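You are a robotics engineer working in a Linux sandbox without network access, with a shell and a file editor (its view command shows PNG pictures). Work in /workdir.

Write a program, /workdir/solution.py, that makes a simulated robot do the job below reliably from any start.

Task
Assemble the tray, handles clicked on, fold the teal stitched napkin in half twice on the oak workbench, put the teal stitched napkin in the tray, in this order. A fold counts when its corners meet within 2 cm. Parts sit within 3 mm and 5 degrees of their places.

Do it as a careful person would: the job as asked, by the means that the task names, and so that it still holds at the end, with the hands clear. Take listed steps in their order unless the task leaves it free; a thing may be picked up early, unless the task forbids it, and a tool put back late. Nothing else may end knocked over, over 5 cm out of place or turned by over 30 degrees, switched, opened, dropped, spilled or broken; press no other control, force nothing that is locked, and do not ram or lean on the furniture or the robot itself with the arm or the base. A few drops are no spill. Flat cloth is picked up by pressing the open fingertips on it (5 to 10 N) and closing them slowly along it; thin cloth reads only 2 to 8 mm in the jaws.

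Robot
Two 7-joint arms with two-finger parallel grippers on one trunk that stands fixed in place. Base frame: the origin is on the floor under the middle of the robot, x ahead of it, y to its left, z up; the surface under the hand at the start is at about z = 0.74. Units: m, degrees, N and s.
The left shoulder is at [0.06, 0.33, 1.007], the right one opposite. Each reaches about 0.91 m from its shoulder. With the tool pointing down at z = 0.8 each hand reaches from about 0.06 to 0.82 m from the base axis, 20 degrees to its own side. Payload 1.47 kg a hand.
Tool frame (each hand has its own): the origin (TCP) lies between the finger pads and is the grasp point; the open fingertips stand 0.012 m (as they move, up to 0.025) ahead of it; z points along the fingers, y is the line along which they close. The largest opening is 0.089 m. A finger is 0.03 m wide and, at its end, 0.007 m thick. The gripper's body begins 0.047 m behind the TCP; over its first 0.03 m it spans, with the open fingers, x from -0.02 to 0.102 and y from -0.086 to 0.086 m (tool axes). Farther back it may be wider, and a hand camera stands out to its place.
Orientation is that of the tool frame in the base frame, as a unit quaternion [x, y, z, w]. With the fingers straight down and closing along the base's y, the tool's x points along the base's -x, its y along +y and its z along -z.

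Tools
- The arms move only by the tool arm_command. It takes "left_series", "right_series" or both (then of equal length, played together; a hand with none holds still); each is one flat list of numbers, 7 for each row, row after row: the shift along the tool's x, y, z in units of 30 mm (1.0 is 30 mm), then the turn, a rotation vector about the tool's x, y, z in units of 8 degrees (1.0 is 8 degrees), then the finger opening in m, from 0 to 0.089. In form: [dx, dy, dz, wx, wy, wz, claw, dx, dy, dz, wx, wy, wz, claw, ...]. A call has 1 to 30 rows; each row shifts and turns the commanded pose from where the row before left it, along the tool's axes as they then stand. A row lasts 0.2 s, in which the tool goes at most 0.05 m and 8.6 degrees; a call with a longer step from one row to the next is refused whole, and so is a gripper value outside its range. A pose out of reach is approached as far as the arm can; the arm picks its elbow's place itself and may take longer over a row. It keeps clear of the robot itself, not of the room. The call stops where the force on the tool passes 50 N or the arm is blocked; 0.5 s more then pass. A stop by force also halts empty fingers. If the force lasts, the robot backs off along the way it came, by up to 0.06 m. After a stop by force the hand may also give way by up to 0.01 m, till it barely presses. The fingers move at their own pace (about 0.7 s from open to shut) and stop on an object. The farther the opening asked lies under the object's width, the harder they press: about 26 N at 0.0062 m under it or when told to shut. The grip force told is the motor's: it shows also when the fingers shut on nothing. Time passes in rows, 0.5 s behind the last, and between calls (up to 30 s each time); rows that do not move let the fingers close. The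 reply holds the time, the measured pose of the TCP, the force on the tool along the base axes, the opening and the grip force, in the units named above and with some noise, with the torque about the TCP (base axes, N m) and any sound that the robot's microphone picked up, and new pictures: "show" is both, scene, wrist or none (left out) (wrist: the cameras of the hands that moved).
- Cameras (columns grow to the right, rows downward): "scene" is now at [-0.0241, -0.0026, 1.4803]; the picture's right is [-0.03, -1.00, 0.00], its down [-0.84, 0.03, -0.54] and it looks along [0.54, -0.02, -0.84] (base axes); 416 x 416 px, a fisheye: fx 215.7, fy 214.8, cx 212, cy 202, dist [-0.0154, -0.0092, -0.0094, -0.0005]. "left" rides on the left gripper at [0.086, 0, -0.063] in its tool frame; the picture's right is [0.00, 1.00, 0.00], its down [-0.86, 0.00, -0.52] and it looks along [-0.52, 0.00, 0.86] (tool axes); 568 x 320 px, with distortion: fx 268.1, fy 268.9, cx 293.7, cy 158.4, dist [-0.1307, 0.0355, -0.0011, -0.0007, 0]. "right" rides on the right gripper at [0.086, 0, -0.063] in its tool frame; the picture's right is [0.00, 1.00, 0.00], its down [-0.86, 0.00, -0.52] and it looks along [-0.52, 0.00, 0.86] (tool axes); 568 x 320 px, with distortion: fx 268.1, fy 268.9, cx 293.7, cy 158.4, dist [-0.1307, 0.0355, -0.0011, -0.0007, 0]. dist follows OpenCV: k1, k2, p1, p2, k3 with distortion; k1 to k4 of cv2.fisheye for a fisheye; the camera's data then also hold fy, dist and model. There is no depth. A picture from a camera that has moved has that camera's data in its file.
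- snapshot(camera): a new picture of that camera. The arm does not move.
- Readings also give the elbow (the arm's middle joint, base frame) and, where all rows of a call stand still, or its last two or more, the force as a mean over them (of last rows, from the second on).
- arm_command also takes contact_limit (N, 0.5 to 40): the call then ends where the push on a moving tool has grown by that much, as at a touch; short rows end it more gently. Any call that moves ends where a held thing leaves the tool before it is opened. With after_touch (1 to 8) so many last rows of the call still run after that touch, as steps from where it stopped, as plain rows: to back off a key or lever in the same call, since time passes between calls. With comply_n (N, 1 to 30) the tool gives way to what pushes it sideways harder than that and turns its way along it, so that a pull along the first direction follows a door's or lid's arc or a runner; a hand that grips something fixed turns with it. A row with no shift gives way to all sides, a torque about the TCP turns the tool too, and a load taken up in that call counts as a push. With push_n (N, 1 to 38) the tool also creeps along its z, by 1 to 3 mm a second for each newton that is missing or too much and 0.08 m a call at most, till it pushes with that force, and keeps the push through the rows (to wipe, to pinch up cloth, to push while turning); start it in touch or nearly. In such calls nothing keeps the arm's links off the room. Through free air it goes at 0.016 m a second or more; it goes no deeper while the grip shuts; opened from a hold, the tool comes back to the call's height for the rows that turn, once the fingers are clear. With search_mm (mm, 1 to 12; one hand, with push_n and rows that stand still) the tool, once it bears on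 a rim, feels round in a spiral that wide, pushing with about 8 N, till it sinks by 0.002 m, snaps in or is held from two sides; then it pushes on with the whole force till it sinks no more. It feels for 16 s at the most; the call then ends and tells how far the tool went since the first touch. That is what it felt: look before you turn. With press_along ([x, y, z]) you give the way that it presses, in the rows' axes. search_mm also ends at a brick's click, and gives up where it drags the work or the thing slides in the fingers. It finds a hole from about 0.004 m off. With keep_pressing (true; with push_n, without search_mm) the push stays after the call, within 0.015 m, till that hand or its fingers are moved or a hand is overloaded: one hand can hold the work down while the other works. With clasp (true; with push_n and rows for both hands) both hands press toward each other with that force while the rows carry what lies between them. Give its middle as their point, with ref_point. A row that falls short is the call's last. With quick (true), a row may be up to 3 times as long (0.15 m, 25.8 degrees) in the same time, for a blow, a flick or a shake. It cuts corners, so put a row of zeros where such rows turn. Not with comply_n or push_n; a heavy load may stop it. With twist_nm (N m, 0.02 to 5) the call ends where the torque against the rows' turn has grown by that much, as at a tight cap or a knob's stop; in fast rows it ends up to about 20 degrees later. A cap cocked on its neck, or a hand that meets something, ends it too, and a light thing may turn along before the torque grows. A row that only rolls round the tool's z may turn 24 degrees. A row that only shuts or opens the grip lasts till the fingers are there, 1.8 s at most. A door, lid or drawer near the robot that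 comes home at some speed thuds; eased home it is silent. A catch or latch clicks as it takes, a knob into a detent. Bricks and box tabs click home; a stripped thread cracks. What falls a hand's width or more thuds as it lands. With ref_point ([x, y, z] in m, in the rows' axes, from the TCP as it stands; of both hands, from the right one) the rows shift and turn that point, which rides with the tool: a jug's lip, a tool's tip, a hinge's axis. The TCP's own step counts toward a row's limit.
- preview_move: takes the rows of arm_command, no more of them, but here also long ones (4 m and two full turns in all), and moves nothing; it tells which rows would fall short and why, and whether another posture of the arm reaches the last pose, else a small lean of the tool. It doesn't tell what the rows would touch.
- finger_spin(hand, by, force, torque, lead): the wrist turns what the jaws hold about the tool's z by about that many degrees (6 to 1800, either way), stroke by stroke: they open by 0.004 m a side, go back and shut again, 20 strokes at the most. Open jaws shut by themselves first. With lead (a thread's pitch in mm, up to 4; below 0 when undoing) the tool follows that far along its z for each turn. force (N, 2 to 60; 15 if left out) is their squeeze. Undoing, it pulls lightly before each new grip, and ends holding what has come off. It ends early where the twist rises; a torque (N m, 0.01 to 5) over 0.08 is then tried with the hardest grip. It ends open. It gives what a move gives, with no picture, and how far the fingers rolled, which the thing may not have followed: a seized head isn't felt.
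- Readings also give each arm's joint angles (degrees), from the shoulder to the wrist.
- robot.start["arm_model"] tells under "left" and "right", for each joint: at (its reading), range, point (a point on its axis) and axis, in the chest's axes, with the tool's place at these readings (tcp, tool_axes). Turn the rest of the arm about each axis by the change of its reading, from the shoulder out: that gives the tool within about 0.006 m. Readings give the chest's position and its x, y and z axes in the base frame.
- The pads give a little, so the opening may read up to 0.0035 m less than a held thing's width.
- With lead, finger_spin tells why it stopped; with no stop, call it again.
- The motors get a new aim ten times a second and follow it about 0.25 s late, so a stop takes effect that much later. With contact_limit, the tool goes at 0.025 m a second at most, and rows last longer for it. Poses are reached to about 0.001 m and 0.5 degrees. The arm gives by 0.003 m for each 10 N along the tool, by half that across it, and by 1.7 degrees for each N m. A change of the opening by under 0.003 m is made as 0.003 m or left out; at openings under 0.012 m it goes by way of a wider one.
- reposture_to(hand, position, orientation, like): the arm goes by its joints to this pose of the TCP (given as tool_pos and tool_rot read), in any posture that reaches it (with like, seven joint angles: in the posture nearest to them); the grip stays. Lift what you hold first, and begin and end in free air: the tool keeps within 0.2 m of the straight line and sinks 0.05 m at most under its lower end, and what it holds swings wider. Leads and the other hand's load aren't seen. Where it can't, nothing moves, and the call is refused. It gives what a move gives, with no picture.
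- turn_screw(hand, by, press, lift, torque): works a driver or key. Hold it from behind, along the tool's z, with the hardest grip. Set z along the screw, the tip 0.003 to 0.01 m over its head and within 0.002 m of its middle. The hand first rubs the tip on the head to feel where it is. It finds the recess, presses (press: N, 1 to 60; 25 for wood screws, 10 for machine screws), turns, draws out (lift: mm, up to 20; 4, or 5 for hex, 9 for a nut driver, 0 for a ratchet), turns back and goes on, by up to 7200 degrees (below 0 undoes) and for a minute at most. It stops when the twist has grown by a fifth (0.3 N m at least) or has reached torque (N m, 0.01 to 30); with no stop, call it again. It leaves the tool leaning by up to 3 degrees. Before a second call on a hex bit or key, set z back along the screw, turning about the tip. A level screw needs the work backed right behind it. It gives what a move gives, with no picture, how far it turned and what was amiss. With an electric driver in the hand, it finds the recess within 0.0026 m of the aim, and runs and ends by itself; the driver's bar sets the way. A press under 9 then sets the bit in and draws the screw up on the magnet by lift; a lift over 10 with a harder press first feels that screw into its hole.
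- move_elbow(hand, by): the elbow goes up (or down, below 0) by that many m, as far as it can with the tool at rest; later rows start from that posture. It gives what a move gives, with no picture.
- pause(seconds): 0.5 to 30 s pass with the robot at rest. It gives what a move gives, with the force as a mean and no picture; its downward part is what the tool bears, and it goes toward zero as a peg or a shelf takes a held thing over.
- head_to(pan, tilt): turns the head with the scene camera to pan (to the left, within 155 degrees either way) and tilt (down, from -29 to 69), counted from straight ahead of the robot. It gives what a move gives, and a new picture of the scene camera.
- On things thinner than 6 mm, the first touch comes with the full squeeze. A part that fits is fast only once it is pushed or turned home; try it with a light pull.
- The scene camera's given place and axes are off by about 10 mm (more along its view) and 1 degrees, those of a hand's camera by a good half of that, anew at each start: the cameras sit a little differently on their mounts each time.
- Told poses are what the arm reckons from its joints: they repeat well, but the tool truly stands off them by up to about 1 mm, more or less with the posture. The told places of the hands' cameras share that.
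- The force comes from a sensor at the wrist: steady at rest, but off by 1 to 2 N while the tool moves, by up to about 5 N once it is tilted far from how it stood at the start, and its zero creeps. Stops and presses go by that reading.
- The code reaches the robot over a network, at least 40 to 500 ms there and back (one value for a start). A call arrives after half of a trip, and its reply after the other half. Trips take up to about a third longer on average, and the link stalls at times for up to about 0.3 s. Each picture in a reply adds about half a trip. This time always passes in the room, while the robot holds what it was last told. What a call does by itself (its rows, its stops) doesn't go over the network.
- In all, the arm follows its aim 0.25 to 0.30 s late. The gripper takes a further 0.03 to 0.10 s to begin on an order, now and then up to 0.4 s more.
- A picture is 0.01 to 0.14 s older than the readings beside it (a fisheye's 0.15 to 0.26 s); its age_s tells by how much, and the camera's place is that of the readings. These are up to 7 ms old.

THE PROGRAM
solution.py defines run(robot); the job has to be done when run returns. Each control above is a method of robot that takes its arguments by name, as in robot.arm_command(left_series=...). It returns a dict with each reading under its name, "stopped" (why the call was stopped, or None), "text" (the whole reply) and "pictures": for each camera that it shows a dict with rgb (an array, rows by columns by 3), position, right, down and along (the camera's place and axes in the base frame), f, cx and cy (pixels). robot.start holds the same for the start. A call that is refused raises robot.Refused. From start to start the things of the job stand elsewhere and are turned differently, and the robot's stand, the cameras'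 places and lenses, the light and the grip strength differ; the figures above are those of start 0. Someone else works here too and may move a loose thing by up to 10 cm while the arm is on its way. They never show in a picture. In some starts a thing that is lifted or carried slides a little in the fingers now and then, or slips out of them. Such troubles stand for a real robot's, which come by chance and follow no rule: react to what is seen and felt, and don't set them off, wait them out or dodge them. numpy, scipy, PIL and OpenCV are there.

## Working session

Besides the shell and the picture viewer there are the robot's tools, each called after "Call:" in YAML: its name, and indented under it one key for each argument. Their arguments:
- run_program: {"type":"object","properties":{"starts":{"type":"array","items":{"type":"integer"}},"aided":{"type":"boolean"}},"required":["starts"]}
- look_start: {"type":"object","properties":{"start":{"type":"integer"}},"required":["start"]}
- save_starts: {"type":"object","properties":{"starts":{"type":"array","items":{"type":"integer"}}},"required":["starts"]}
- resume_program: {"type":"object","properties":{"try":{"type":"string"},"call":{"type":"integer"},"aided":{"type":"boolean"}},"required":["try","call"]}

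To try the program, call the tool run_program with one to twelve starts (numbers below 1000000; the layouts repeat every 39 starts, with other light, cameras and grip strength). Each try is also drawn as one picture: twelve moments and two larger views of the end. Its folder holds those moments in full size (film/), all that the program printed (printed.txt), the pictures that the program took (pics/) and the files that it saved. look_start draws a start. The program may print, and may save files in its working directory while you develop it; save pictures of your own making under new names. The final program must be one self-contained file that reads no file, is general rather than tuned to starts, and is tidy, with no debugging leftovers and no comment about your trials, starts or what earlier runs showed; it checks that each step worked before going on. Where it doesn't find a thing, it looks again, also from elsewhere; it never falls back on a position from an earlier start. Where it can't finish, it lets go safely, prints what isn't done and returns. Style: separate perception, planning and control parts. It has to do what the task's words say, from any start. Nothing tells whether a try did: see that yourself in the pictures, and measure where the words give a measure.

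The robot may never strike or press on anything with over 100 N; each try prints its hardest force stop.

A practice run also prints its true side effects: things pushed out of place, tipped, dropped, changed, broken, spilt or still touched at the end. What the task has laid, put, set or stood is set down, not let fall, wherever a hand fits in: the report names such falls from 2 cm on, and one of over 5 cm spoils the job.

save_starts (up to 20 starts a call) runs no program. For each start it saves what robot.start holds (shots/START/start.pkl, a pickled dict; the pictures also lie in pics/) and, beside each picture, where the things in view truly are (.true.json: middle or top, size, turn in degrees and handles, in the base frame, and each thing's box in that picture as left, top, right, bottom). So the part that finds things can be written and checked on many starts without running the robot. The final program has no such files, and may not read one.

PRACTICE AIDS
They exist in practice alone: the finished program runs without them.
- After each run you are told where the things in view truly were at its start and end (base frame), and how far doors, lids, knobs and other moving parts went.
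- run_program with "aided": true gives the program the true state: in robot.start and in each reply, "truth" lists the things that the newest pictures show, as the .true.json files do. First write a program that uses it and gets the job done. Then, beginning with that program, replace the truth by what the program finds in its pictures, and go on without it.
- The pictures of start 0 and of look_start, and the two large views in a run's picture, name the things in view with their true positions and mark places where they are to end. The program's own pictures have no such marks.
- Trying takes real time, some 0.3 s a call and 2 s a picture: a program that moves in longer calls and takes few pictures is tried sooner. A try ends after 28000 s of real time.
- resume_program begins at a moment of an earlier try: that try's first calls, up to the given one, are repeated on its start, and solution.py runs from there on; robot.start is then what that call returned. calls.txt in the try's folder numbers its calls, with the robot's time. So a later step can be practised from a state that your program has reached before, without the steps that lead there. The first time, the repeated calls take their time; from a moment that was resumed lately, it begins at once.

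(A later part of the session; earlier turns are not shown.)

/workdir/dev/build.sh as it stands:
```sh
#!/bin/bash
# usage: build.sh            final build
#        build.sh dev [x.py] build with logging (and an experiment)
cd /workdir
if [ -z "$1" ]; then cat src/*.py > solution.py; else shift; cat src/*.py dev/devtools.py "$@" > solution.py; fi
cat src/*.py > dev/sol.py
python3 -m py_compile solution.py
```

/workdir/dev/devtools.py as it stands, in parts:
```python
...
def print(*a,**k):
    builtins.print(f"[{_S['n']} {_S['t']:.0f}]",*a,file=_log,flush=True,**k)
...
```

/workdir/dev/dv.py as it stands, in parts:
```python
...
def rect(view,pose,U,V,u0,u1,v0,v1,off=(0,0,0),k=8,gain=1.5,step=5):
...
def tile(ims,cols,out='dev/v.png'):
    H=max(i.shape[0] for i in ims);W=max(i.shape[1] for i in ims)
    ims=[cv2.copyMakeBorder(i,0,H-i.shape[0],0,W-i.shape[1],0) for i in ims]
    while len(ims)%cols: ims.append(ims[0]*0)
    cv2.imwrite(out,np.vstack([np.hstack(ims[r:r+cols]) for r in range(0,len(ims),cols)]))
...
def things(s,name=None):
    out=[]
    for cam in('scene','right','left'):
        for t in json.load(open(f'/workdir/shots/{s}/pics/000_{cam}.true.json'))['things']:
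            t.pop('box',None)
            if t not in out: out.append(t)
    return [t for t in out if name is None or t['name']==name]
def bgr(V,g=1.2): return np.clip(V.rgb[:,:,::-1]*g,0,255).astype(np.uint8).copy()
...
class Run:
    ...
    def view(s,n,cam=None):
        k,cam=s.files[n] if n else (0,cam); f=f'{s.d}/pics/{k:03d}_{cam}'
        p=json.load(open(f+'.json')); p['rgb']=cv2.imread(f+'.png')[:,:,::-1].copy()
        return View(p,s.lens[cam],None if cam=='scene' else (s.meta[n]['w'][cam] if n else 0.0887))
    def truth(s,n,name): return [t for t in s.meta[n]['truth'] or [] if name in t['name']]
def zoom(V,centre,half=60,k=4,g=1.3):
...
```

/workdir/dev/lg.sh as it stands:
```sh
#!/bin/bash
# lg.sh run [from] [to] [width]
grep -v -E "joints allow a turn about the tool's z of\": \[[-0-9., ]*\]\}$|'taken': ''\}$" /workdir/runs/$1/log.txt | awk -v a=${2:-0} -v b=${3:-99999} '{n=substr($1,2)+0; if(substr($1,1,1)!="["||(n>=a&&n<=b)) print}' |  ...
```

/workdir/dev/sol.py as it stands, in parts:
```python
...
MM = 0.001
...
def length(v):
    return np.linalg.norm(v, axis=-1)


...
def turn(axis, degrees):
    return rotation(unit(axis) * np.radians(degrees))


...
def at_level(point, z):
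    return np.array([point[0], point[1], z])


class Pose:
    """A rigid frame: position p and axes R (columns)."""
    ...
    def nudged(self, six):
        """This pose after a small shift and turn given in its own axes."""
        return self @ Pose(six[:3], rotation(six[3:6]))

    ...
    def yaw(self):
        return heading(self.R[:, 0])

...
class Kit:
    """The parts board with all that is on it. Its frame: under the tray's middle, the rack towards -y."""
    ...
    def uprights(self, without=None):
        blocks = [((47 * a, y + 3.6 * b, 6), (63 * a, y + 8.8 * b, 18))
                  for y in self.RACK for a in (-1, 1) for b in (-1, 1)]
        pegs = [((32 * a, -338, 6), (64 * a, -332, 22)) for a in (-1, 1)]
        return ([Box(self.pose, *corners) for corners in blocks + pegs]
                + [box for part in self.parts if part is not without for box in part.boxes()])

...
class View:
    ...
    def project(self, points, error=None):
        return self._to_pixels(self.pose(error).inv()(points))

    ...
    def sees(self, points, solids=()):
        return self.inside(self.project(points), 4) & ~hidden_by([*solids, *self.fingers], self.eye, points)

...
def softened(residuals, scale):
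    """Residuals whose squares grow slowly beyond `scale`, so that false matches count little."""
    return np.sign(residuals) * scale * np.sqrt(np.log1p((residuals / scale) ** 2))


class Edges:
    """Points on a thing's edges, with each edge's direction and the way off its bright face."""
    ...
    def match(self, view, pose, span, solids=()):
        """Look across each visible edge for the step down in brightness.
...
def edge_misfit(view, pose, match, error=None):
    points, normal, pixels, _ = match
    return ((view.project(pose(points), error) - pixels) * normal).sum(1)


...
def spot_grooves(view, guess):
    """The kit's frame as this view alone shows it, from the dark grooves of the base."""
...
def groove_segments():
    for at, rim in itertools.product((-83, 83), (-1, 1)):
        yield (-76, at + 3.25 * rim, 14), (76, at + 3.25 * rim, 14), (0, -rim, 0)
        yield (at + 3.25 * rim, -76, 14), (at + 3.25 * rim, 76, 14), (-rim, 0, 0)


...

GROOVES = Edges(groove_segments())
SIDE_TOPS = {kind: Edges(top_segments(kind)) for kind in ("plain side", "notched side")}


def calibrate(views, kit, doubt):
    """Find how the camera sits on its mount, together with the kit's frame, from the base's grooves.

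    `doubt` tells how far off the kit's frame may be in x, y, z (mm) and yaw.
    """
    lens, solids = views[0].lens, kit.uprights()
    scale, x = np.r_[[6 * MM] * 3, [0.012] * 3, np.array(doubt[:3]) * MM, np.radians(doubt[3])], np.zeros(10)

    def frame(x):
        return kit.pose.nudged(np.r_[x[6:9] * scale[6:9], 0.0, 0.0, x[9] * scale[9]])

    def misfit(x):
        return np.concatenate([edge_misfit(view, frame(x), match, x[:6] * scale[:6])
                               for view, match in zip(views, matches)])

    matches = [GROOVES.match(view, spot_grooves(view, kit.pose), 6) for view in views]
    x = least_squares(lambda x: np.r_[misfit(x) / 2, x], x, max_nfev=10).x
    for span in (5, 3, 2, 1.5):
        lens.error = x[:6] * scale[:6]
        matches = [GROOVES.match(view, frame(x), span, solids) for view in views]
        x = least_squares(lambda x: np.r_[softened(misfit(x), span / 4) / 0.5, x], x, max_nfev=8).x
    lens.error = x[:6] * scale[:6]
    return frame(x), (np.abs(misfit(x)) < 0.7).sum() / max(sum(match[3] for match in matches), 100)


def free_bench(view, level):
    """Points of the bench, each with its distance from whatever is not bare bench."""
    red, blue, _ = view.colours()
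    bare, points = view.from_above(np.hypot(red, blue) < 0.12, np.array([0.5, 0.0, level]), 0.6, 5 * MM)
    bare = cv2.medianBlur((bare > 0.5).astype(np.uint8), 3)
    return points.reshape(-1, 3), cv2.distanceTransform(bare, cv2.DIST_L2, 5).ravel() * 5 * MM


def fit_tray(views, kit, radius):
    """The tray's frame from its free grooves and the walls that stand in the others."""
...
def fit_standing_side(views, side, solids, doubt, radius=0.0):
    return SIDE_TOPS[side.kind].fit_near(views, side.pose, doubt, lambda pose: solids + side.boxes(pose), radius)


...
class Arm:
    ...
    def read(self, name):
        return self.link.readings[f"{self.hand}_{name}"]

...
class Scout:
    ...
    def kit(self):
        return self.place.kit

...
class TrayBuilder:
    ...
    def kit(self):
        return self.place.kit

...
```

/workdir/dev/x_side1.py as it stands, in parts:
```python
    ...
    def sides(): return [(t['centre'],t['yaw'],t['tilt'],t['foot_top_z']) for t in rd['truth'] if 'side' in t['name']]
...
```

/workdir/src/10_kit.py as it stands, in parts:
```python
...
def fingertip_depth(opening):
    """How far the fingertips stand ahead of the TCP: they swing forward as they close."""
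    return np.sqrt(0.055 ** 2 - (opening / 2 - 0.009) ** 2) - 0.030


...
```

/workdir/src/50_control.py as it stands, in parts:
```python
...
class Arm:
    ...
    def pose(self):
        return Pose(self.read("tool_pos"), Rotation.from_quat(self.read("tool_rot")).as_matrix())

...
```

```bash
cd /workdir; cat > dev/ev.sh <<'E'
#!/bin/bash
# ev.sh run [width] [extra-regex] : events only
grep -v -E "^\[[0-9 ]*\]   \. ${3:+|$3}" /workdir/runs/$1/log.txt | sed 's/, /,/g; s/ ([0-9.]*s)$//; s/ true yaw/ ty/; s/ tilt/ t/g; s/fit_standing_side/side/; s/ share//' | cut -c1-${2:-130}
E
chmod +x dev/ev.sh; for s in 2 1 26; do echo == $s; dev/ev.sh 035_start$s; done
```

```text
== 2
[12 22] < calibrate [7.9,1.2,8.2] [ 0.02 -0.32  0.11] 0.98 err [0.4,0.1,-0.1] ty -90.0 t 0 yaw -0.12
[18 37] < calibrate [1.4,2.9,0.6] [-0.65  0.15 -0.17] 1.00 err [-0.2,1.0,-0.1] ty -90.0 t 0 yaw -0.10
[24 44] < find_handle [719.2,-430.2,752.4] yaw -144.4 t 98.2 err [-0.4,0.3,-0.1] ty 35.0 t 97
[28 49] < find_handle [540.0,-459.6,751.3] yaw 83.9 t 98.1 err [-0.3,0.5,-1.2] ty 84.0 t 97
[28 49] < survey None
[32 54] < side 1.00 [638.0,-316.0,745.4] yaw -0.1 t 0.2 err [-0.0,0.0,-0.6] ty 0.0 t 0
[32 54] < is_home False plain side [-191.1,83.0,-4.5] yaw -90.0 t 0.2
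[32 54] < plan_fitting plain side tip [0.0,0.0,12.2] lean 0 t 0 spare 32 roll -2 73 goal [721.4,-125.1,786.6]
[37 63] < fit_tray 0.97 d [0.7,0.6,-0.1] -0.11 err [1.1,0.7,-0.2] ty -90.0 t 0
[37 63] < side 0.80 HELD [-0.5,-1.0,0.5] [0.01,2.08,0.09] err [1.2,0.0,-0.1] ty 90.0 t 0
[38 65] > push_home [0.3,0.4,8.3] rot [-0.33  0.01  0.2 ]
[40 68] < push_home True off [0.6,0.4,-0.6]
[46 74] < fit_tray 0.96 d [-0.3,-0.4,-0.1] -0.08 err [0.8,0.3,-0.3] ty -90.0 t 0
[46 74] < side 0.98 [722.5,-124.7,748.7] yaw 89.9 t 0.1 err [0.5,-0.7,-1.3] ty 90.0 t 0
[46 74] < is_home True plain side [0.1,-0.7,-1.1] yaw -0.0 t 0.1
[52 81] < side 0.99 [637.9,-407.7,744.9] yaw -0.1 t 0.1 err [-0.2,0.3,-1.1] ty 0.0 t 0
[52 81] < is_home False plain side [283.0,82.5,-4.8] yaw 89.9 t 0.1
[52 81] < plan_fitting plain side tip [0.0,0.0,12.2] lean 0 t 0 spare 187 roll 8 67 goal [555.8,-124.6,786.4]
[56 89] Mishap: a plain side slipped out of the fingers.
[60 93] < side 0.18 [614.0,-268.1,797.3] yaw 48.2 t 6.3 err [-8.3,42.5,51.2] ty 17.0 t 49
[64 98] < fit_tray 0.96 d [-0.1,-0.0,0.1] -0.09 err [0.7,0.3,-0.2] ty -90.0 t 0
[68 102] < side 0.18 [610.3,-263.7,797.1] yaw 48.5 t 0.9 err [-10.9,48.1,51.1] ty 17.0 t 49
[68 102] Mishap: a plain side is not in sight.
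[68 102] Stopped: a plain side is not in sight. Not done: fitting the tray's sides,clicking the handles on.
[68 102] END
== 1
[12 24] < calibrate [2.6,-0.4,-4.0] [-0.1  -0.24  0.05] 0.96 err [0.7,1.1,-0.0] ty -90.0 t 0 yaw -0.36
[18 39] < calibrate [-1.3,1.6,-10.6] [ 0.41 -0.25  0.33] 0.97 err [0.4,0.9,-0.0] ty -90.0 t 0 yaw -0.36
[24 47] < fit_tray 0.90 d [0.7,0.1,-0.2] -0.46 err [1.4,1.1,-0.3] ty -90.0 t 0
[24 47] < find_handle [651.5,-127.7,762.3] yaw -125.3 t 104.5 err [1.2,1.3,-0.3] ty -125.0 t 97
[30 58] < find_handle [567.6,-371.3,752.1] yaw -133.0 t 102.1 err [0.3,0.6,-1.6] ty 47.0 t 97
[30 58] < survey None
[30 58] < plan_loose_grasp True w 44.0 op 64.0 tip [0.0,-2.8,12.9] z [ 0.   -0.97  0.25] roll -55
[33 67] < plan_spot [410.0,-60.0,739.7]
[38 75] < fit_handle cost 54 0.92 d [0.2,-1.4,-0.5] [-3.81,-1.63,-2.84] err [0.8,-0.4,-0.4] ty 178.0 t 50
[43 85] < plan_spot [410.0,-60.0,739.7]
[52 105] < side 0.98 [588.9,-214.9,744.7] yaw -0.3 t 0.0 err [0.9,1.1,-1.3] ty 0.0 t 0
[52 105] < is_home False plain side [-191.0,81.9,-5.0] yaw -89.9 t 0.0
[52 105] < plan_fitting plain side tip [0.0,0.0,12.2] lean 0 t 0 spare 40 roll -13 63 goal [672.4,-24.5,786.4]
[56 111] Mishap: a plain side slipped out of the fingers.
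[62 119] < side 0.23 [611.8,-181.4,807.0] yaw 21.1 t 6.0 err [22.1,33.0,60.9] ty 0.0 t 0
[66 125] < fit_tray 1.00 d [-0.8,0.6,-0.0] -0.37 err [0.6,0.8,-0.3] ty -90.0 t 0
[70 129] < side 0.21 [609.4,-181.8,804.4] yaw 21.0 t 6.8 err [19.5,32.5,58.2] ty 0.0 t 0
[70 129] Mishap: a plain side is not in sight.
[70 129] Stopped: a plain side is not in sight. Not done: fitting the tray's sides,clicking the handles on.
[70 129] END
== 26
[12 27] < calibrate [6.8,2.7,8.3] [-0.07 -0.39  0.06] 0.99 err [0.1,-0.3,-0.3] ty -90.0 t 0 yaw -1.37
[18 44] < calibrate [1.2,-4.2,-3.9] [-0.12  0.41  1.21] 1.00 err [-0.3,0.4,-0.3] ty -90.0 t 0 yaw -1.32
[24 54] < find_handle [759.7,-401.4,747.7] yaw -1.0 t 103.1 err [-0.7,0.0,-0.4] ty 0.0 t 97
[28 61] < find_handle [616.9,-307.4,754.2] yaw 178.4 t 101.5 err [-0.5,0.2,0.6] ty -179.0 t 97
[28 61] < survey None
[32 67] < side 0.93 [686.7,-165.7,744.9] yaw -1.3 t 0.1 err [-1.3,0.3,-1.1] ty 0.0 t 0
[32 67] < is_home False plain side [-190.4,79.9,-4.8] yaw -90.0 t 0.1
[32 67] < plan_fitting plain side tip [-0.1,0.0,21.8] lean 40 t 3 spare 4 roll -22 75 goal [768.6,6.9,790.2]
[37 80] < fit_tray 0.98 d [-1.0,1.5,0.2] -1.47 err [-0.9,1.2,-0.2] ty -90.0 t 0
[37 80] < side 0.79 HELD [-0.5,-0.2,1.8] [0.0,1.65,-0.8] err [0.0,-1.9,1.0] ty 88.0 t 3
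[38 82] > push_home [0.3,0.3,7.8] rot [-0.44 -0.04 -0.01]
[43 94] < slide_in True [-1.  0.  0.]
[45 98] < push_home True off [2.3,0.4,-0.5]
[48 102] ODD {'right hand out of reach,approached as far as the arm can': 'row 2 (row 2: the arm is stretched; short by 0.012 m an
[53 112] < fit_tray 0.68 d [1.6,2.3,0.0] -1.48 err [0.7,3.5,-0.1] ty -90.0 t 0
[53 112] < side 0.96 [774.0,24.7,749.4] yaw 88.7 t 3.2 err [1.1,-2.5,-0.6] ty 90.0 t 0
[53 112] < is_home False plain side [-1.6,-2.4,-0.5] yaw 0.1 t 3.2
[53 112] < plan_fitting plain side tip [-0.1,0.0,23.3] lean 48 t 3 spare 7 roll 78 77 goal [769.1,8.1,789.5]
[58 122] < fit_tray 0.95 d [-0.4,-2.4,0.1] -1.61 err [-1.7,1.1,-0.0] ty -90.0 t 0
[58 122] < side 0.85 HELD [-0.9,-0.1,0.8] [0.0,0.52,-0.58] err [0.2,-1.8,0.0] ty 88.0 t 3
[59 125] > push_home [-0.3,0.3,8.3] rot [-0.08  0.01  0.14]
[65 139] < slide_in True [-1.  0.  0.]
[67 143] < push_home True off [1.1,0.6,-0.8]
[73 150] < fit_tray 0.62 d [0.8,2.7,0.1] -1.88 err [0.1,2.8,0.0] ty -90.0 t 0
[73 150] < side 0.96 [774.1,24.1,749.1] yaw 88.2 t 3.2 err [1.2,-2.0,-0.9] ty 89.0 t 0
[73 150] < is_home True plain side [-1.9,-2.2,-0.9] yaw 0.1 t 3.2
[77 159] < side 0.98 [686.4,-258.0,744.2] yaw -1.4 t 0.1 err [-1.6,0.0,-1.8] ty 0.0 t 0
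[77 159] < is_home False plain side [286.7,89.7,-5.8] yaw 90.5 t 0.1
[77 159] < plan_fitting plain side tip [0.0,0.0,12.2] lean 0 t 0 spare 69 roll -8 55 goal [606.1,31.5,786.7]
[82 170] < fit_tray 0.99 d [-0.2,-4.1,0.1] -1.83 err [-0.2,-1.3,0.1] ty -90.0 t 0
[82 170] < side 0.70 HELD [-0.6,-0.2,5.3] [0.01,-2.44,-1.78] err [0.7,-3.2,3.9] ty 88.0 t 0
[83 172] > push_home [-0.3,0.2,8.4] rot [ 0.24 -0.09  0.21]
[85 176] < push_home True off [0.1,0.6,-1.9]
[91 184] < fit_tray 0.54 d [-0.1,0.3,-0.1] -1.86 err [-0.2,-1.0,0.0] ty -90.0 t 0
[95 191] < fit_tray 0.60 d [-1.9,1.9,0.1] -1.76 err [-2.1,0.5,0.2] ty -90.0 t 0
[103 210] < fit_tray 0.68 d [-4.1,-6.5,0.1] -1.67 err [-12.2,0.2,0.1] ty -90.0 t 0
[107 219] < fit_tray 0.56 d [12.0,-1.6,-0.0] -1.84 err [-0.3,-1.5,0.1] ty -90.0 t 0
[107 219] Mishap: a plain side is not in sight.
[111 225] < fit_tray 0.54 d [11.8,-1.3,-0.0] -1.84 err [-0.4,-1.2,0.1] ty -90.0 t 0
[115 232] < fit_tray 0.68 d [13.2,-0.3,0.1] -1.77 err [1.0,-0.2,0.2] ty -90.0 t 0
[119 242] < fit_tray 0.60 d [-1.4,-0.8,-0.1] -1.89 err [-0.4,-1.0,0.1] ty -90.0 t 0
[119 242] Mishap: a plain side is not in sight.
[119 242] Stopped: a plain side is not in sight. Not done: fitting the tray's sides,clicking the handles on.
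[119 242] END
```

```bash
cd /workdir; dev/lg.sh 035_start2 53 57 260; dev/lg.sh 035_start1 53 57 260; for s in 22 33; do echo == $s; dev/ev.sh 035_start$s 120 'slide_in False|plan_spot' | awk '{n=substr($1,2)+0} n<135'; done
```

```text
[53 83] . r[636.9,-407.9,816.2] F[0.0,0.1,0.1] w26.0 J[-2,31,-7,100,5,49,-11] 
[54 85] .{'contact_limit': 6} r[637.9,-408.3,782.2] F[-0.3,0.2,0.0] w26.0 J[-2,35,-6,100,5,45,-11] 
[55 86] . r[637.8,-408.3,782.1] F[-0.3,0.3,-0.1] w6.1 J[-2,35,-6,100,5,45,-11] 
[56 89] . r[605.8,-258.3,838.2] F[-0.1,0.3,0.2] w0.0 J[3,24,5,108,-3,49,-38] stopped in row 9 (right hand): the held thing left the tool; the commanded pose is now the
[56 89] Mishap: a plain side slipped out of the fingers.
[57 91] . r[618.8,-327.4,956.5] F[0.6,-0.5,0.7] w0.0 J[-9,9,4,112,20,48,-64] 
[53 107] . r[588.6,-214.9,816.2] F[0.4,-0.6,0.6] w26.4 J[-28,33,44,110,-30,50,32] 
[54 109] .{'contact_limit': 6} r[588.3,-214.7,781.3] F[-0.2,0.0,0.1] w26.4 J[-25,36,41,110,-33,46,34] 
[55 110] . r[588.2,-214.9,780.9] F[0.1,-0.7,0.0] w6.1 J[-25,36,41,110,-33,46,35] 
[56 111] . r[602.6,-173.4,839.2] F[0.2,0.0,0.4] w0.0 J[-24,37,48,102,-32,57,18] stopped in row 5 (right hand): the held thing left the tool; the commanded pose is now the
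[56 111] Mishap: a plain side slipped out of the fingers.
[57 114] . r[582.4,-239.9,957.0] F[0.4,-0.2,0.5] w0.0 J[-59,0,68,126,7,35,-15] 
== 22
[12 24] < calibrate [-0.1,3.1,-3.5] [-1.01 -0.16 -0.07] 0.99 err [0.6,-0.4,-0.0] ty -90.0 t 0 yaw 0.27
[18 41] < calibrate [-0.2,2.9,-3.6] [-0.52  0.35 -0.31] 0.98 err [0.4,0.2,-0.0] ty -90.0 t 0 yaw 0.27
[24 48] < find_handle [666.6,-468.6,752.4] yaw -1.1 t 98.7 err [0.3,0.6,-0.3] ty -1.0 t 97
[28 54] < find_handle [509.1,-506.1,751.7] yaw 98.0 t 100.5 err [0.6,-0.7,-1.6] ty -82.0 t 97
[28 54] < survey None
[32 60] < side 0.98 [588.2,-366.3,744.6] yaw 0.3 t 0.2 err [0.2,-0.3,-1.4] ty 0.0 t 0
[32 60] < is_home False plain side [-191.0,84.3,-5.4] yaw -90.0 t 0.2
[32 60] < plan_fitting plain side tip [0.0,0.0,12.2] lean 0 t 0 spare 93 roll 4 76 goal [671.6,-175.0,786.7]
[37 70] < fit_tray 0.98 d [0.5,0.7,-0.3] 0.38 err [1.1,0.3,-0.3] ty -90.0 t 0
[37 70] < side 1.00 HELD [-0.2,-0.8,1.9] [0.01,0.58,0.26] err [0.4,0.3,-0.1] ty 90.0 t 0
[38 73] > push_home [0.6,0.1,8.1] rot [-0.01  0.33  0.04]
[40 76] < push_home True off [0.8,0.3,-2.0]
[46 84] < fit_tray 0.89 d [-0.2,-0.8,-0.1] 0.40 err [0.9,-0.5,-0.4] ty -90.0 t 0
[46 84] < side 0.99 [672.5,-174.7,748.6] yaw 90.4 t 0.2 err [0.5,-0.7,-1.4] ty 90.0 t 0
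[46 84] < is_home True plain side [0.2,-0.5,-1.1] yaw 0.0 t 0.3
[52 92] < side 0.98 [587.8,-458.5,744.8] yaw 0.3 t 0.2 err [-0.1,-0.5,-1.2] ty 0.0 t 0
[52 92] < is_home False plain side [283.0,80.0,-4.8] yaw 89.9 t 0.2
[52 92] < plan_fitting plain side tip [0.0,0.0,12.2] lean 0 t 0 spare 252 roll 14 71 goal [505.9,-176.1,786.3]
[57 102] < fit_tray 0.93 d [-0.6,0.8,-0.1] 0.44 err [0.4,0.3,-0.5] ty -90.0 t 0
[57 102] < side 1.00 HELD [-0.8,-0.8,0.7] [0.01,1.22,0.25] err [0.2,-0.2,0.3] ty 90.0 t 0
[58 105] > push_home [0.2,-0.5,8.1] rot [0.15 0.01 0.13]
[60 108] < push_home True off [0.3,-0.2,0.0]
[66 115] < fit_tray 0.91 d [1.0,-0.6,0.1] 0.40 err [0.4,-0.3,-0.4] ty -90.0 t 0
[66 115] < side 0.98 [505.8,-176.5,749.0] yaw 90.5 t 0.1 err [0.8,-0.5,-1.0] ty 90.0 t 0
[66 115] < is_home True plain side [0.7,-0.6,-0.6] yaw -179.9 t 0.1
[70 122] < side 0.94 [588.2,-320.2,744.4] yaw 0.3 t 0.2 err [0.3,-0.2,-1.6] ty 0.0 t 0
[70 122] < is_home False notched side [2.2,228.0,-5.3] yaw 179.9 t 0.2
[70 122] < plan_fitting notched side tip [0.0,0.0,12.2] lean 0 t 0 spare 144 roll -1 -24 goal [588.8,-92.3,786.3]
[75 131] < fit_tray 0.96 d [0.7,0.2,0.0] 0.44 err [1.1,-0.0,-0.4] ty -90.0 t 0
[75 131] < side 0.80 HELD [0.4,-0.7,1.1] [0.01,0.77,0.31] err [0.6,-0.9,-0.2] ty 0.0 t 1
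[76 133] > push_home [0.4,0.3,38.2] rot [-0.35  0.35 -0.36]
[81 146] < slide_in True [1. 0. 0.]
[92 170] < push_home False off [-3.0,-0.1,11.1]
[95 173] < fit_tray 0.75 d [-1.1,-0.4,0.0] 0.36 err [2.0,-0.4,-0.3] ty -90.0 t 0
[95 173] < side 0.77 HELD [0.3,0.2,-1.3] [-0.01,3.28,0.14] err [0.9,-0.9,-0.8] ty 0.0 t 2
[96 175] > push_home [0.1,0.5,38.5] rot [-0.23  0.01  0.43]
[98 180] < slide_in True [1. 0. 0.]
[109 203] < push_home False off [-0.7,0.5,11.8]
[112 206] < fit_tray 0.77 d [-0.3,0.8,-0.0] 0.31 err [0.7,0.4,-0.3] ty -90.0 t 0
[112 206] < side 0.81 HELD [-0.2,0.3,-0.8] [0.01,4.91,-0.03] err [1.5,-0.8,-0.4] ty 0.0 t 4
[113 209] > push_home [0.2,-0.5,38.5] rot [-0.    0.01  0.33]
[124 233] < push_home False off [-1.1,-0.4,10.9]
[125 235] Mishap: a notched side did not go home.
[133 246] < side 0.95 [321.4,-50.5,739.3] yaw 0.7 t 0.4 err [1.5,-0.3,-0.7] ty 0.0 t 0
[133 246] < is_home False notched side [266.7,-42.6,-10.3] yaw -179.6 t 0.4
[133 246] < plan_fitting notched side tip [0.0,0.0,12.2] lean 0 t 0 spare 145 roll -46 -24 goal [588.3,-91.6,786.4]
== 33
[12 23] < calibrate [-5.0,2.0,8.2] [-0.27 -0.54  0.95] 1.00 err [0.6,-0.7,-0.2] ty -90.0 t 0 yaw -0.65
[20 41] < calibrate [-0.3,-4.2,3.7] [-0.66 -0.19  0.53] 0.99 err [-0.3,0.3,-0.2] ty -90.0 t 0 yaw -0.60
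[26 48] < find_handle [579.9,-380.7,751.7] yaw 138.7 t 99.2 err [0.2,-1.1,-1.2] ty -41.0 t 97
[30 54] < find_handle [688.2,-241.2,746.0] yaw 175.2 t 4.2 err [0.2,-1.9,-0.0] ty -4.0 t 0
[30 54] < survey None
[34 59] < side 0.96 [638.7,-217.0,744.8] yaw -0.7 t 0.2 err [0.7,-1.0,-1.2] ty 0.0 t 0
[34 59] < is_home False plain side [-191.3,80.8,-5.0] yaw -90.0 t 0.2
[34 59] < plan_fitting plain side tip [-0.0,0.0,16.3] lean 16 t 0 spare 25 roll -13 70 goal [721.5,-33.5,789.6]
[39 69] < fit_tray 0.99 d [0.3,0.8,-0.0] -0.73 err [0.9,0.0,-0.3] ty -90.0 t 0
[39 69] < side 0.97 HELD [-0.0,-0.9,0.5] [0.01,-0.13,-0.73] err [1.1,0.7,-0.4] ty 89.0 t 0
[40 71] > push_home [0.1,-0.3,7.8] rot [ 0.1   0.02 -0.16]
[42 74] < push_home True off [0.8,-0.1,-1.3]
[48 81] < fit_tray 0.83 d [-0.3,0.3,-0.0] -0.65 err [0.6,0.3,-0.3] ty -90.0 t 0
[48 81] < side 0.98 [722.5,-27.6,748.7] yaw 89.3 t 0.2 err [0.5,-0.5,-1.3] ty 90.0 t 0
[48 81] < is_home True plain side [-1.9,-1.0,-1.0] yaw -0.0 t 0.2
[52 87] < side 0.98 [638.9,-309.0,744.6] yaw -0.6 t 0.1 err [0.9,-0.9,-1.4] ty 0.0 t 0
[52 87] < is_home False plain side [284.2,86.6,-5.1] yaw 90.0 t 0.1
[52 87] < plan_fitting plain side tip [0.0,0.0,12.2] lean 0 t 0 spare 142 roll -3 58 goal [555.6,-23.8,786.3]
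[57 96] < fit_tray 0.98 d [0.0,-1.4,-0.1] -0.75 err [0.6,-1.1,-0.4] ty -90.0 t 0
[57 96] < side 0.82 HELD [-0.0,-0.8,0.4] [0.01,0.8,-0.77] err [0.5,2.3,-1.1] ty 89.0 t 0
[58 98] > push_home [0.6,-0.4,8.9] rot [ 0.16  0.32 -0.01]
[60 102] < push_home True off [0.7,0.2,-0.8]
[66 108] < fit_tray 0.61 d [0.1,-1.1,-0.1] -0.71 err [0.6,-2.2,-0.5] ty -90.0 t 0
[66 108] < side 0.97 [555.7,-27.3,748.7] yaw 89.4 t 0.3 err [0.7,-0.2,-1.3] ty 90.0 t 0
[66 108] < is_home True plain side [1.1,0.1,-0.9] yaw -179.9 t 0.3
[70 115] < side 0.95 [638.0,-171.0,744.3] yaw -0.6 t 0.3 err [0.1,-1.1,-1.7] ty 0.0 t 0
[70 115] < is_home False notched side [-1.2,226.8,-5.2] yaw -179.9 t 0.3
[70 115] < plan_fitting notched side tip [0.0,0.0,12.2] lean 0 t 0 spare 28 roll -16 -34 goal [639.7,55.8,786.2]
[75 122] < fit_tray 0.94 d [-0.2,1.2,-0.0] -0.69 err [0.4,-0.9,-0.5] ty -90.0 t 0
[75 122] < side 0.71 HELD [9.9,-1.0,3.7] [-0.03,-4.78,0.13] err [8.6,-1.5,2.5] ty -1.0 t 0
[76 125] > push_home [-0.6,0.1,38.3] rot [-0.01 -0.01 -0.1 ]
[86 147] < slide_in True [0. 1. 0.]
[92 159] < push_home False off [-0.0,-2.4,3.1]
[95 162] < fit_tray 0.94 d [0.4,0.0,0.1] -0.71 err [-0.1,-0.9,-0.5] ty -90.0 t 0
[95 162] < side 0.75 HELD [10.5,0.2,3.8] [-0.05,-4.96,-0.09] err [8.6,-1.0,2.0] ty -1.0 t 0
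[96 164] > push_home [0.1,0.3,37.9] rot [-0.   -0.12  0.07]
[107 189] < push_home False off [-0.2,-1.2,15.8]
[110 192] < fit_tray 0.92 d [0.1,0.3,0.0] -0.76 err [0.0,-0.6,-0.4] ty -90.0 t 0
[110 192] < side 0.68 HELD [10.1,0.2,3.7] [-0.05,-4.91,0.01] err [9.0,-0.8,2.0] ty -1.0 t 0
[111 194] > push_home [1.0,0.1,37.6] rot [ 0.23 -0.01  0.13]
[122 218] < push_home False off [0.2,-1.4,15.7]
[123 219] Mishap: a notched side did not go home.
[131 231] < side 0.93 [365.3,-145.5,739.0] yaw -1.4 t 0.1 err [0.3,-1.5,-1.0] ty -1.0 t 0
[131 231] < is_home False notched side [272.1,206.6,-10.6] yaw 179.4 t 0.1
[131 231] < plan_fitting notched side tip [0.0,0.0,12.2] lean 0 t 0 spare 27 roll -33 -34 goal [640.1,57.4,786.3]
```

```bash
cd /workdir; dev/lg.sh 035_start22 76 92 140 | sed "s/J\[[^]]*\]//; s/stopped in.*/STOP/; s/'//g"; dev/lg.sh 035_start33 76 92 140 | sed "s/J\[[^]]*\]//; s/stopped in.*/STOP/; s/'//g"; cat > dev/t_m.py <<'E'
from dv import *
ims=[]
for run,ks in(('035_start22',(75,95,112)),('035_start33',(75,95,110))):
    r=Run(run); ims+=[bgr(r.view(n)) for n in ks]
    for n in ks: print(run,n,[(t['centre'],t['yaw'],t['tilt']) for t in r.truth(n,'side') if t['centre'][1]>r.kit.pose.p[1]-0.1])
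r=Run('035_start26'); ims+=[bgr(r.view(n)) for n in (82,89,91)]
tile(ims,3)
E
python3 dev/t_m.py
```

```text
[76 133] . r[589.9,-91.0,824.5] F[0.0,-0.1,-0.4] w6.1  
[76 133] > push_home [0.4,0.3,38.2] rot [-0.35  0.35 -0.36]
[77 136] .{contact_limit: 4} r[590.0,-91.6,801.9] F[0.2,-0.1,0.5] w6.1  STOP
[78 138] .{push_n: 3} r[590.9,-91.4,801.5] F[-1.1,-0.7,3.6] w6.1  
[79 140] .{push_n: 3} r[588.9,-91.3,801.9] F[-0.1,-0.2,2.7] w6.1  
[80 143] .{push_n: 3} r[592.2,-91.4,801.8] F[-0.8,-0.1,2.7] w6.1  
[81 146] .{push_n: 3} r[587.6,-91.2,800.5] F[-0.5,0.0,1.5] w6.1  
[81 146] < slide_in True [1. 0. 0.] (0.0s)
[82 148] .{contact_limit: 4} r[588.0,-91.4,797.8] F[0.5,0.1,0.1] w6.1  STOP
[83 150] .{push_n: 3} r[588.8,-91.4,797.0] F[-0.9,-0.5,3.1] w6.1  
[84 152] .{push_n: 3} r[587.5,-91.5,797.8] F[2.7,-0.3,2.7] w6.1  
[85 154] .{push_n: 3} r[589.9,-91.3,797.9] F[-0.4,-0.7,2.2] w6.1  
[86 158] .{push_n: 3} r[586.5,-91.4,797.7] F[2.8,-0.3,3.1] w6.1  
[87 159] .{push_n: 3} r[586.8,-91.3,797.5] F[1.1,-0.5,2.7] w6.1  
[87 159] < slide_in False [1. 0. 0.] (0.0s)
[88 161] .{push_n: 3} r[586.9,-91.1,797.5] F[0.7,-1.5,2.9] w6.1  
[89 163] .{push_n: 3} r[586.8,-91.4,797.5] F[1.1,1.5,2.5] w6.1  
[90 165] .{push_n: 3} r[586.8,-91.0,797.3] F[1.9,-2.1,1.6] w6.1  
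[91 168] .{push_n: 3} r[586.6,-90.5,797.5] F[1.4,1.0,2.6] w6.1  
[92 170] .{push_n: 3} r[586.5,-91.4,797.4] F[1.6,1.7,2.7] w6.1  
[92 170] < slide_in False [-0.  1.  0.] (0.0s)
[92 170] < push_home False off [-3.0,-0.1,11.1] (0.1s)
[76 125] . r[638.8,58.2,824.5] F[0.0,0.0,-0.1] w6.1  
[76 125] > push_home [-0.6,0.1,38.3] rot [-0.01 -0.01 -0.1 ]
[77 128] .{contact_limit: 4} r[639.7,58.1,801.8] F[-0.2,-0.1,-0.1] w6.1  STOP
[78 129] .{push_n: 3} r[640.1,58.4,801.8] F[-3.1,-1.6,3.5] w6.1  
[79 131] .{push_n: 3} r[638.7,57.7,801.2] F[0.6,0.7,2.6] w6.1  
[80 134] .{push_n: 3} r[640.6,58.1,801.2] F[-2.0,-0.8,2.7] w6.1  
[81 136] .{push_n: 3} r[638.7,58.1,801.8] F[0.5,-1.0,2.0] w6.1  
[82 138] .{push_n: 3} r[639.0,58.4,801.1] F[0.4,-0.2,2.7] w6.1  
[82 138] < slide_in False [ 1. -0.  0.] (0.0s)
[83 140] .{push_n: 3} r[639.0,58.8,801.1] F[0.4,-0.6,2.8] w6.1  
[84 142] .{push_n: 3} r[639.3,58.7,801.0] F[0.2,0.1,2.9] w6.1  
[85 144] .{push_n: 3} r[638.8,60.4,800.9] F[0.7,0.3,2.5] w6.1  
[86 147] .{push_n: 3} r[639.6,54.7,799.0] F[0.1,-0.1,-0.6] w6.1  
[86 147] < slide_in True [0. 1. 0.] (0.0s)
[87 149] .{contact_limit: 4} r[639.7,56.0,790.2] F[-0.4,0.2,0.3] w6.1  STOP
[88 151] .{push_n: 3} r[639.7,56.2,789.8] F[-2.1,-0.8,2.9] w6.1  
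[89 152] .{push_n: 3} r[639.8,56.2,789.5] F[-1.4,0.4,2.5] w6.1  
[90 154] .{push_n: 3} r[640.2,57.0,790.0] F[-0.8,-1.5,2.7] w6.1  
[91 157] .{push_n: 3} r[639.0,55.2,789.5] F[-0.6,0.8,3.4] w6.1  
[92 159] .{push_n: 3} r[639.4,55.7,789.3] F[-0.9,0.8,3.1] w6.1  
[92 159] < slide_in False [0. 1. 0.] (0.0s)
[92 159] < push_home False off [-0.0,-2.4,3.1] (0.1s)
035_start22 75 [([0.589, -0.112, 0.818], 0.0, 1), ([0.672, -0.174, 0.767], 90.0, 0), ([0.505, -0.176, 0.767], 90.0, 0)]
035_start22 95 [([0.59, -0.111, 0.816], 0.0, 2), ([0.671, -0.176, 0.767], 90.0, 0), ([0.5, -0.176, 0.767], 90.0, 18)]
035_start22 112 [([0.589, -0.111, 0.816], 0.0, 4), ([0.671, -0.176, 0.767], 90.0, 0), ([0.5, -0.177, 0.767], 90.0, 18)]
035_start33 75 [([0.64, 0.036, 0.817], -1.0, 0), ([0.722, -0.027, 0.767], 90.0, 0), ([0.555, -0.027, 0.767], 90.0, 0)]
035_start33 95 [([0.639, 0.038, 0.818], -1.0, 0), ([0.722, -0.031, 0.767], 90.0, 0), ([0.555, -0.028, 0.767], 90.0, 0)]
035_start33 110 [([0.639, 0.038, 0.818], -1.0, 0), ([0.722, -0.031, 0.767], 90.0, 0), ([0.556, -0.029, 0.767], 90.0, 0)]
```

```bash
cd /workdir; cat > dev/t_m.py <<'E'
from dv import *
ims=[]
for run in('035_start22','035_start26','035_start2'):
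    r=Run(run); V=r.view(12)
    for sgn in(-1,1):
        ims.append(rect(V,V.tool,(1,0,0),(0,0,-1),-25,30,-20,30,off=(0,sgn*V.opening*500,0),k=7,gain=2.5))
r=Run('035_start22'); V=r.view(12)
ims.append(zoom(V,[140,262],58,3,2.5)[0]); ims.append(zoom(V,[440,262],58,3,2.5)[0])
tile(ims,4); print(fingertip_depth(V.opening))
E
python3 dev/t_m.py
```

```text
Traceback (most recent call last):
  File "/workdir/dev/t_m.py", line 6, in <module>
    ims.append(rect(V,V.tool,(1,0,0),(0,0,-1),-25,30,-20,30,off=(0,sgn*V.opening*500,0),k=7,gain=2.5))
                                                                   ~~~^~~~~~~~~~
TypeError: unsupported operand type(s) for *: 'int' and 'NoneType'
```

```bash
cd /workdir; sed -i "s/(s.meta\[n\]\['w'\]\[cam\] if n else 0.0887)/([0.0887]+[m['w'][cam] for k,m in s.meta.items() if k<=n and m['w'][cam] is not None])[-1]/" dev/dv.py; python3 dev/t_m.py
```

```text
0.012093229859444145
```

View /workdir/dev/v.png

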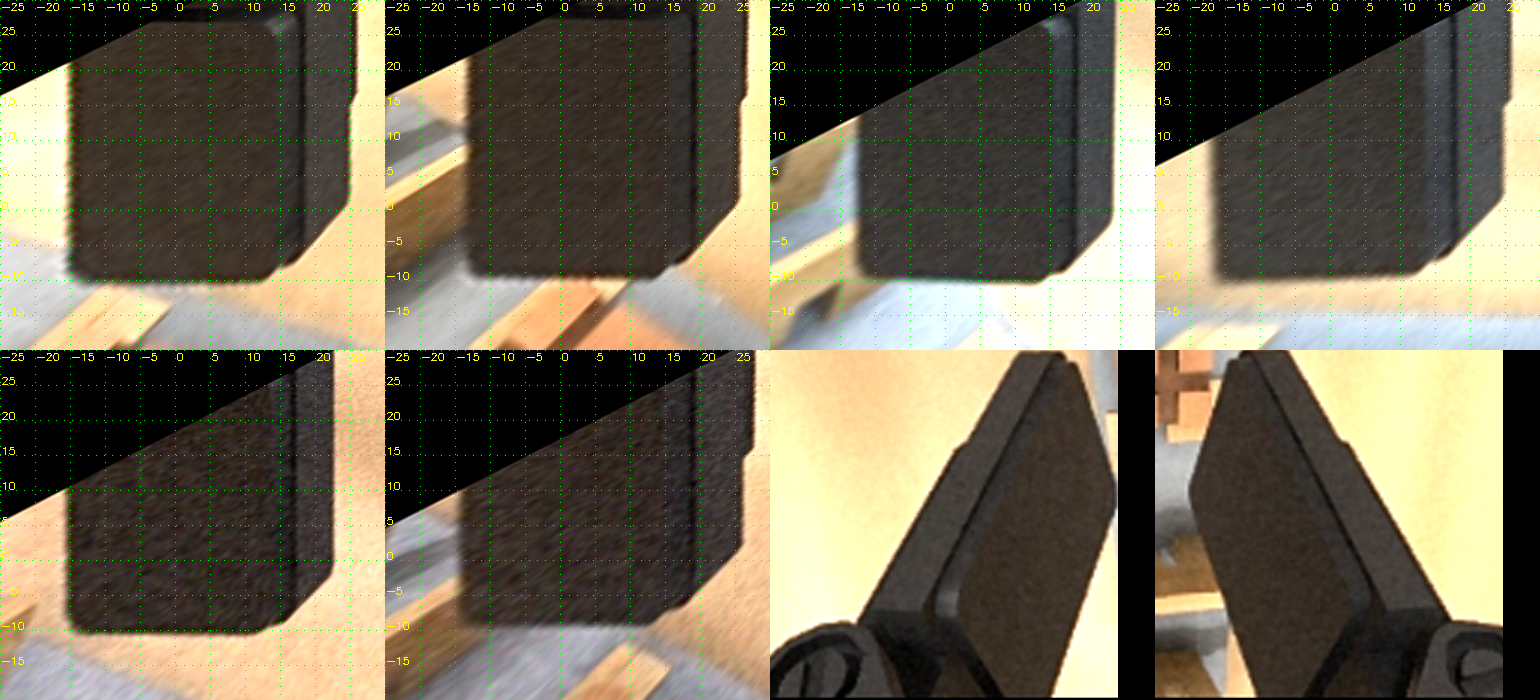

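```bash
cd /workdir; python3 - <<'E'
def sub(f,a,b,cnt=1):
    s=open(f).read(); assert s.count(a)>=1,(f,a[:60]); open(f,'w').write(s.replace(a,b,cnt))
f='src/30_find.py'
sub(f,'''GROOVES = Edges(groove_segments())
''','''def pad_segments(opening, rear=-14.7, tip=10.0):
    """The rims of the wide-open finger pads that stand out against the bench."""
    for y in (-opening / 2 / MM, opening / 2 / MM):
        yield (rear, y, -9), (rear, y, 6), (1, 0, 0)
        yield (-10, y, tip), (9, y, tip), (0, 0, -1)


GROOVES = Edges(groove_segments())
''')
s=open(f).read(); a=s.index('def calibrate('); b=s.index('def free_bench(')
s=s[:a]+'''def calibrate(views, kit, doubt):
    """Find how the camera sits on its mount, together with the kit's frame, from the grooves and the open fingers.

    `doubt` tells how far off the kit's frame may be in x, y, z (mm) and yaw.
    """
    lens, solids, pads = views[0].lens, kit.uprights(), Edges(pad_segments(views[0].opening), 0.5 * MM)
    scale, x = np.r_[[6 * MM] * 3, [0.012] * 3, np.array(doubt[:3]) * MM, np.radians(doubt[3])], np.zeros(10)

    def frame(x):
        return kit.pose.nudged(np.r_[x[6:9] * scale[6:9], 0.0, 0.0, x[9] * scale[9]])

    def misfit(x):
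        error = x[:6] * scale[:6]
        return np.concatenate([edge_misfit(view, frame(x), match, error) for view, match in zip(views, grooves)]
                              + [edge_misfit(view, view.tool, match, error) for view, match in zip(views, fingers)])

    grooves, fingers = [GROOVES.match(view, spot_grooves(view, kit.pose), 6) for view in views], []
    x = least_squares(lambda x: np.r_[misfit(x) / 2, x], x, max_nfev=10).x
    for span in (8, 5, 3, 2, 1.5):
        lens.error = x[:6] * scale[:6]
        grooves = [GROOVES.match(view, frame(x), min(span, 5), solids) for view in views]
        fingers = [pads.match(view, view.tool, span + 2) for view in views]
        x = least_squares(lambda x: np.r_[softened(misfit(x), span / 3) / 0.5, x], x, max_nfev=8).x
    lens.error = x[:6] * scale[:6]
    return frame(x), (np.abs(misfit(x)) < 1.0).sum() / sum(match[3] for match in grooves + fingers)


'''+s[b:]
open(f,'w').write(s)
E
dev/build.sh dev; cat > dev/t_calib.py <<'E'
from dv import *
import sol
ps=sol.pad_segments
for run in sys.argv[1:]:
    r=Run(run,None); T=np.array(things(int(run.split('start')[1])%39,'tray')[0]['top'])
    for cam,n,d in(('right',3,(30,30,.25,5)),('left',2,(30,30,.25,5))):
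        V=[r.view(k) for k,c in r.pics if c==cam][:n]
        K=Kit(Pose(at_level(T,0.74)+[.006,-.005,0],turn(Z,1.5)))
        p,sh=calibrate(V,K,d); L=V[0].lens
        pads=Edges(ps(V[0].opening),0.5*MM); res=[]
        for v in V:
            m=pads.match(v,v.tool,3); e=edge_misfit(v,v.tool,m); P=m[0]
            res.append([np.median(e[(np.sign(P[:,1])==s)&((P[:,0]<-0.012)==k)]) for s in(-1,1) for k in(True,False)])
        print(run,cam,L.error[:3]*1000,np.degrees(L.error[3:]),f'sh {sh:.2f}',(p.p-at_level(T,0.74))*1000,f'yaw {p.yaw:.2f}',np.nanmean(res,0))
E
python3 dev/t_calib.py 035_start{2,26,1,22,33}
```

```text
035_start2 right [6.98 0.63 7.95] [-0.1  -0.09 -0.09] sh 0.99 [0.38 0.11 0.06] yaw 0.11 [ 0.02  0.02  0.04 -0.03]
035_start2 left [ 2.21  3.71 -0.77] [-0.55  0.03 -0.43] sh 1.00 [-0.45  0.97  1.26] yaw 0.15 [ 0.    0.03  0.02 -0.  ]
035_start26 right [5.25 2.65 8.2 ] [-0.06  0.11 -1.26] sh 1.00 [ 0.22  0.02 -0.33] yaw 0.01 [-0.04  0.06  0.02 -0.03]
035_start26 left [ 0.74 -3.2  -5.51] [ 0.1   0.64 -0.16] sh 1.00 [-0.08  0.3   1.21] yaw 0.07 [ 0.    0.04  0.02 -0.02]
035_start1 right [ 2.28  0.41 -4.11] [ 0.04 -0.13 -0.27] sh 0.98 [0.75 1.06 0.15] yaw -0.04 [-0.05  0.03 -0.   -0.01]
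035_start1 left [ -1.31   1.84 -11.74] [ 0.45 -0.17 -0.02] sh 0.99 [0.34 0.65 1.02] yaw -0.01 [-0.    0.04  0.01  0.02]
035_start22 right [-0.19  3.59 -3.61] [-0.92 -0.17  0.18] sh 1.00 [ 0.53 -0.4   0.1 ] yaw 0.03 [-0.01  0.   -0.01 -0.  ]
035_start22 left [ 0.32  4.46 -5.04] [-0.3   0.21 -0.1 ] sh 1.00 [0.21 0.46 1.44] yaw 0.04 [ 0.    0.05  0.03 -0.  ]
035_start33 right [-6.38  2.83  7.79] [-0.14 -0.18  0.44] sh 0.99 [ 0.45 -1.01  0.15] yaw -0.08 [-0.03  0.08 -0.   -0.01]
035_start33 left [-0.38 -2.47  2.63] [-0.34 -0.17  0.  ] sh 1.00 [-0.25  0.6   0.9 ] yaw -0.06 [ 0.    0.04  0.01 -0.01]
```

```bash
cd /workdir; cat >> dev/dv.py <<'E'
def recal(r):
    T=np.array(things(int(r.d.split('start')[1])%39,'tray')[0]['top'])
    for l in r.lens.values(): l.error=np.zeros(6)
    K=Kit(Pose(at_level(T,0.74)))
    p,_=calibrate([r.view(k) for k,c in r.pics if c=='right'][:3],K,(30,30,.25,5)); r.kit=Kit(p)
    calibrate([r.view(k) for k,c in r.pics if c=='left'][:2],r.kit,(.3,.3,.1,.1))
    return r
def tpose(t):
    h=t['size'][2]/2; P=Pose(t['centre'],turn(Z,t['yaw'])@turn(X,t['tilt'])); return P@Pose([0,0,-h])
def draw_edges(im,V,E,pose,solids=(),span=2.5):
    pts,nor,pix,n=E.match(V,pose,span,solids); e=edge_misfit(V,pose,(pts,nor,pix,n))
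    keep=V.sees(pose(E.points+0.5*MM*E.outward),solids)
    for q in V.project(pose(E.points[keep])): cv2.circle(im,tuple(np.round(q).astype(int).tolist()),1,(0,0,255),-1)
    for q,a in zip(V.project(pose(pts)),e):
        cv2.circle(im,tuple(np.round(q).astype(int).tolist()),1,(0,255,0) if abs(a)<1 else (255,0,0),-1)
    return im
E
cat > dev/t_m.py <<'E'
from dv import *
import sol
ims=[]; last={}
_fn=Edges.fit_near
def fn(s,v,g,d,so,*a): last.update(E=s,so=so); return _fn(s,v,g,d,so,*a)
Edges.fit_near=fn
for run,items in(('035_start22',[((37,),0),((44,46),0),((57,),1),((64,66),1),((75,),2)]),('035_start33',[((39,),0),((46,48),0),((57,),1),((64,66),1),((75,),2)]),('035_start26',[((37,),0),((51,53),0),((82,),1),((89,91),1)])):
    r=recal(Run(run)); K=r.kit; print(run,K.pose.p*1000)
    for ks,nf in items:
        V=[r.view(k) for k in ks]; T=r.truth(ks[-1],'napkin tray')[0]['centre']
        ts=sorted(r.truth(ks[-1],'side'),key=lambda t:-t['centre'][1])
        for i,s in enumerate(K.sides):
            s.fitted=i<nf
            if s.fitted: s.pose=K.pose@s.place
        s=K.sides[nf]; c=[t for t in ts if s.kind.split()[0] in t['name']]
        t=min(c,key=lambda t:length(np.array(t['centre'])-(K.pose@s.place).p)); s.pose=tpose(t)
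        p,sh=fit_tray(V,K,0.0); out=f'  {ks} tray {(p.p-T)[:2]*1000} yaw {p.yaw:.2f} sh {sh:.2f}'
        if nf>=1 and ks[0] in(64,75,89): ims+=[draw_edges(bgr(v),v,last['E'],p,last['so'](p)) for v in V]
        if len(ks)==2:
            q,sh=fit_standing_side(V,s,K.uprights(s),(5,4,3,0.5,2,3)); out+=f' side {(q.p-s.pose.p)*1000} {q.yaw:.2f} sh {sh:.2f}'
        print(out)
tile(ims,3)
E
python3 dev/t_m.py
```

```text
035_start22 [ 588.53 -175.4   740.1 ]
  (37,) tray [1.02 0.33] yaw 0.21 sh 0.99
  (44, 46) tray [ 1.04 -0.16] yaw 0.17 sh 0.79 side [ 0.57 -0.81 -1.3 ] 90.17 sh 0.99
  (57,) tray [ 0.19 -0.09] yaw 0.21 sh 0.92
  (64, 66) tray [ 0.14 -0.64] yaw 0.15 sh 0.91 side [ 0.77 -0.7  -0.82] 90.27 sh 0.98
  (75,) tray [0.71 0.06] yaw 0.22 sh 0.96
035_start33 [638.45 -26.01 740.15]
  (39,) tray [ 0.73 -0.77] yaw -0.06 sh 0.99
  (46, 48) tray [ 0.81 -0.83] yaw -0.03 sh 0.95 side [ 0.15 -1.32 -0.68] 89.88 sh 0.99
  (57,) tray [ 0.16 -0.58] yaw -0.10 sh 0.96
  (64, 66) tray [ 0.63 -0.88] yaw -0.13 sh 0.86 side [ 0.57 -1.02 -0.76] 89.94 sh 1.00
  (75,) tray [ 0.94 -0.61] yaw -0.07 sh 0.95
035_start26 [688.22  25.02 739.67]
  (37,) tray [ 0.84 -0.55] yaw -0.01 sh 0.77
  (51, 53) tray [ 0.3  -0.14] yaw -0.08 sh 0.90 side [ 0.01 -1.04 -0.85] 89.92 sh 1.00
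  (82,) tray [-0.27  0.13] yaw -0.44 sh 0.99
  (89, 91) tray [-0.03 -0.16] yaw -0.40 sh 0.87 side [-0.27 -0.63 -1.28] 89.81 sh 0.99
```

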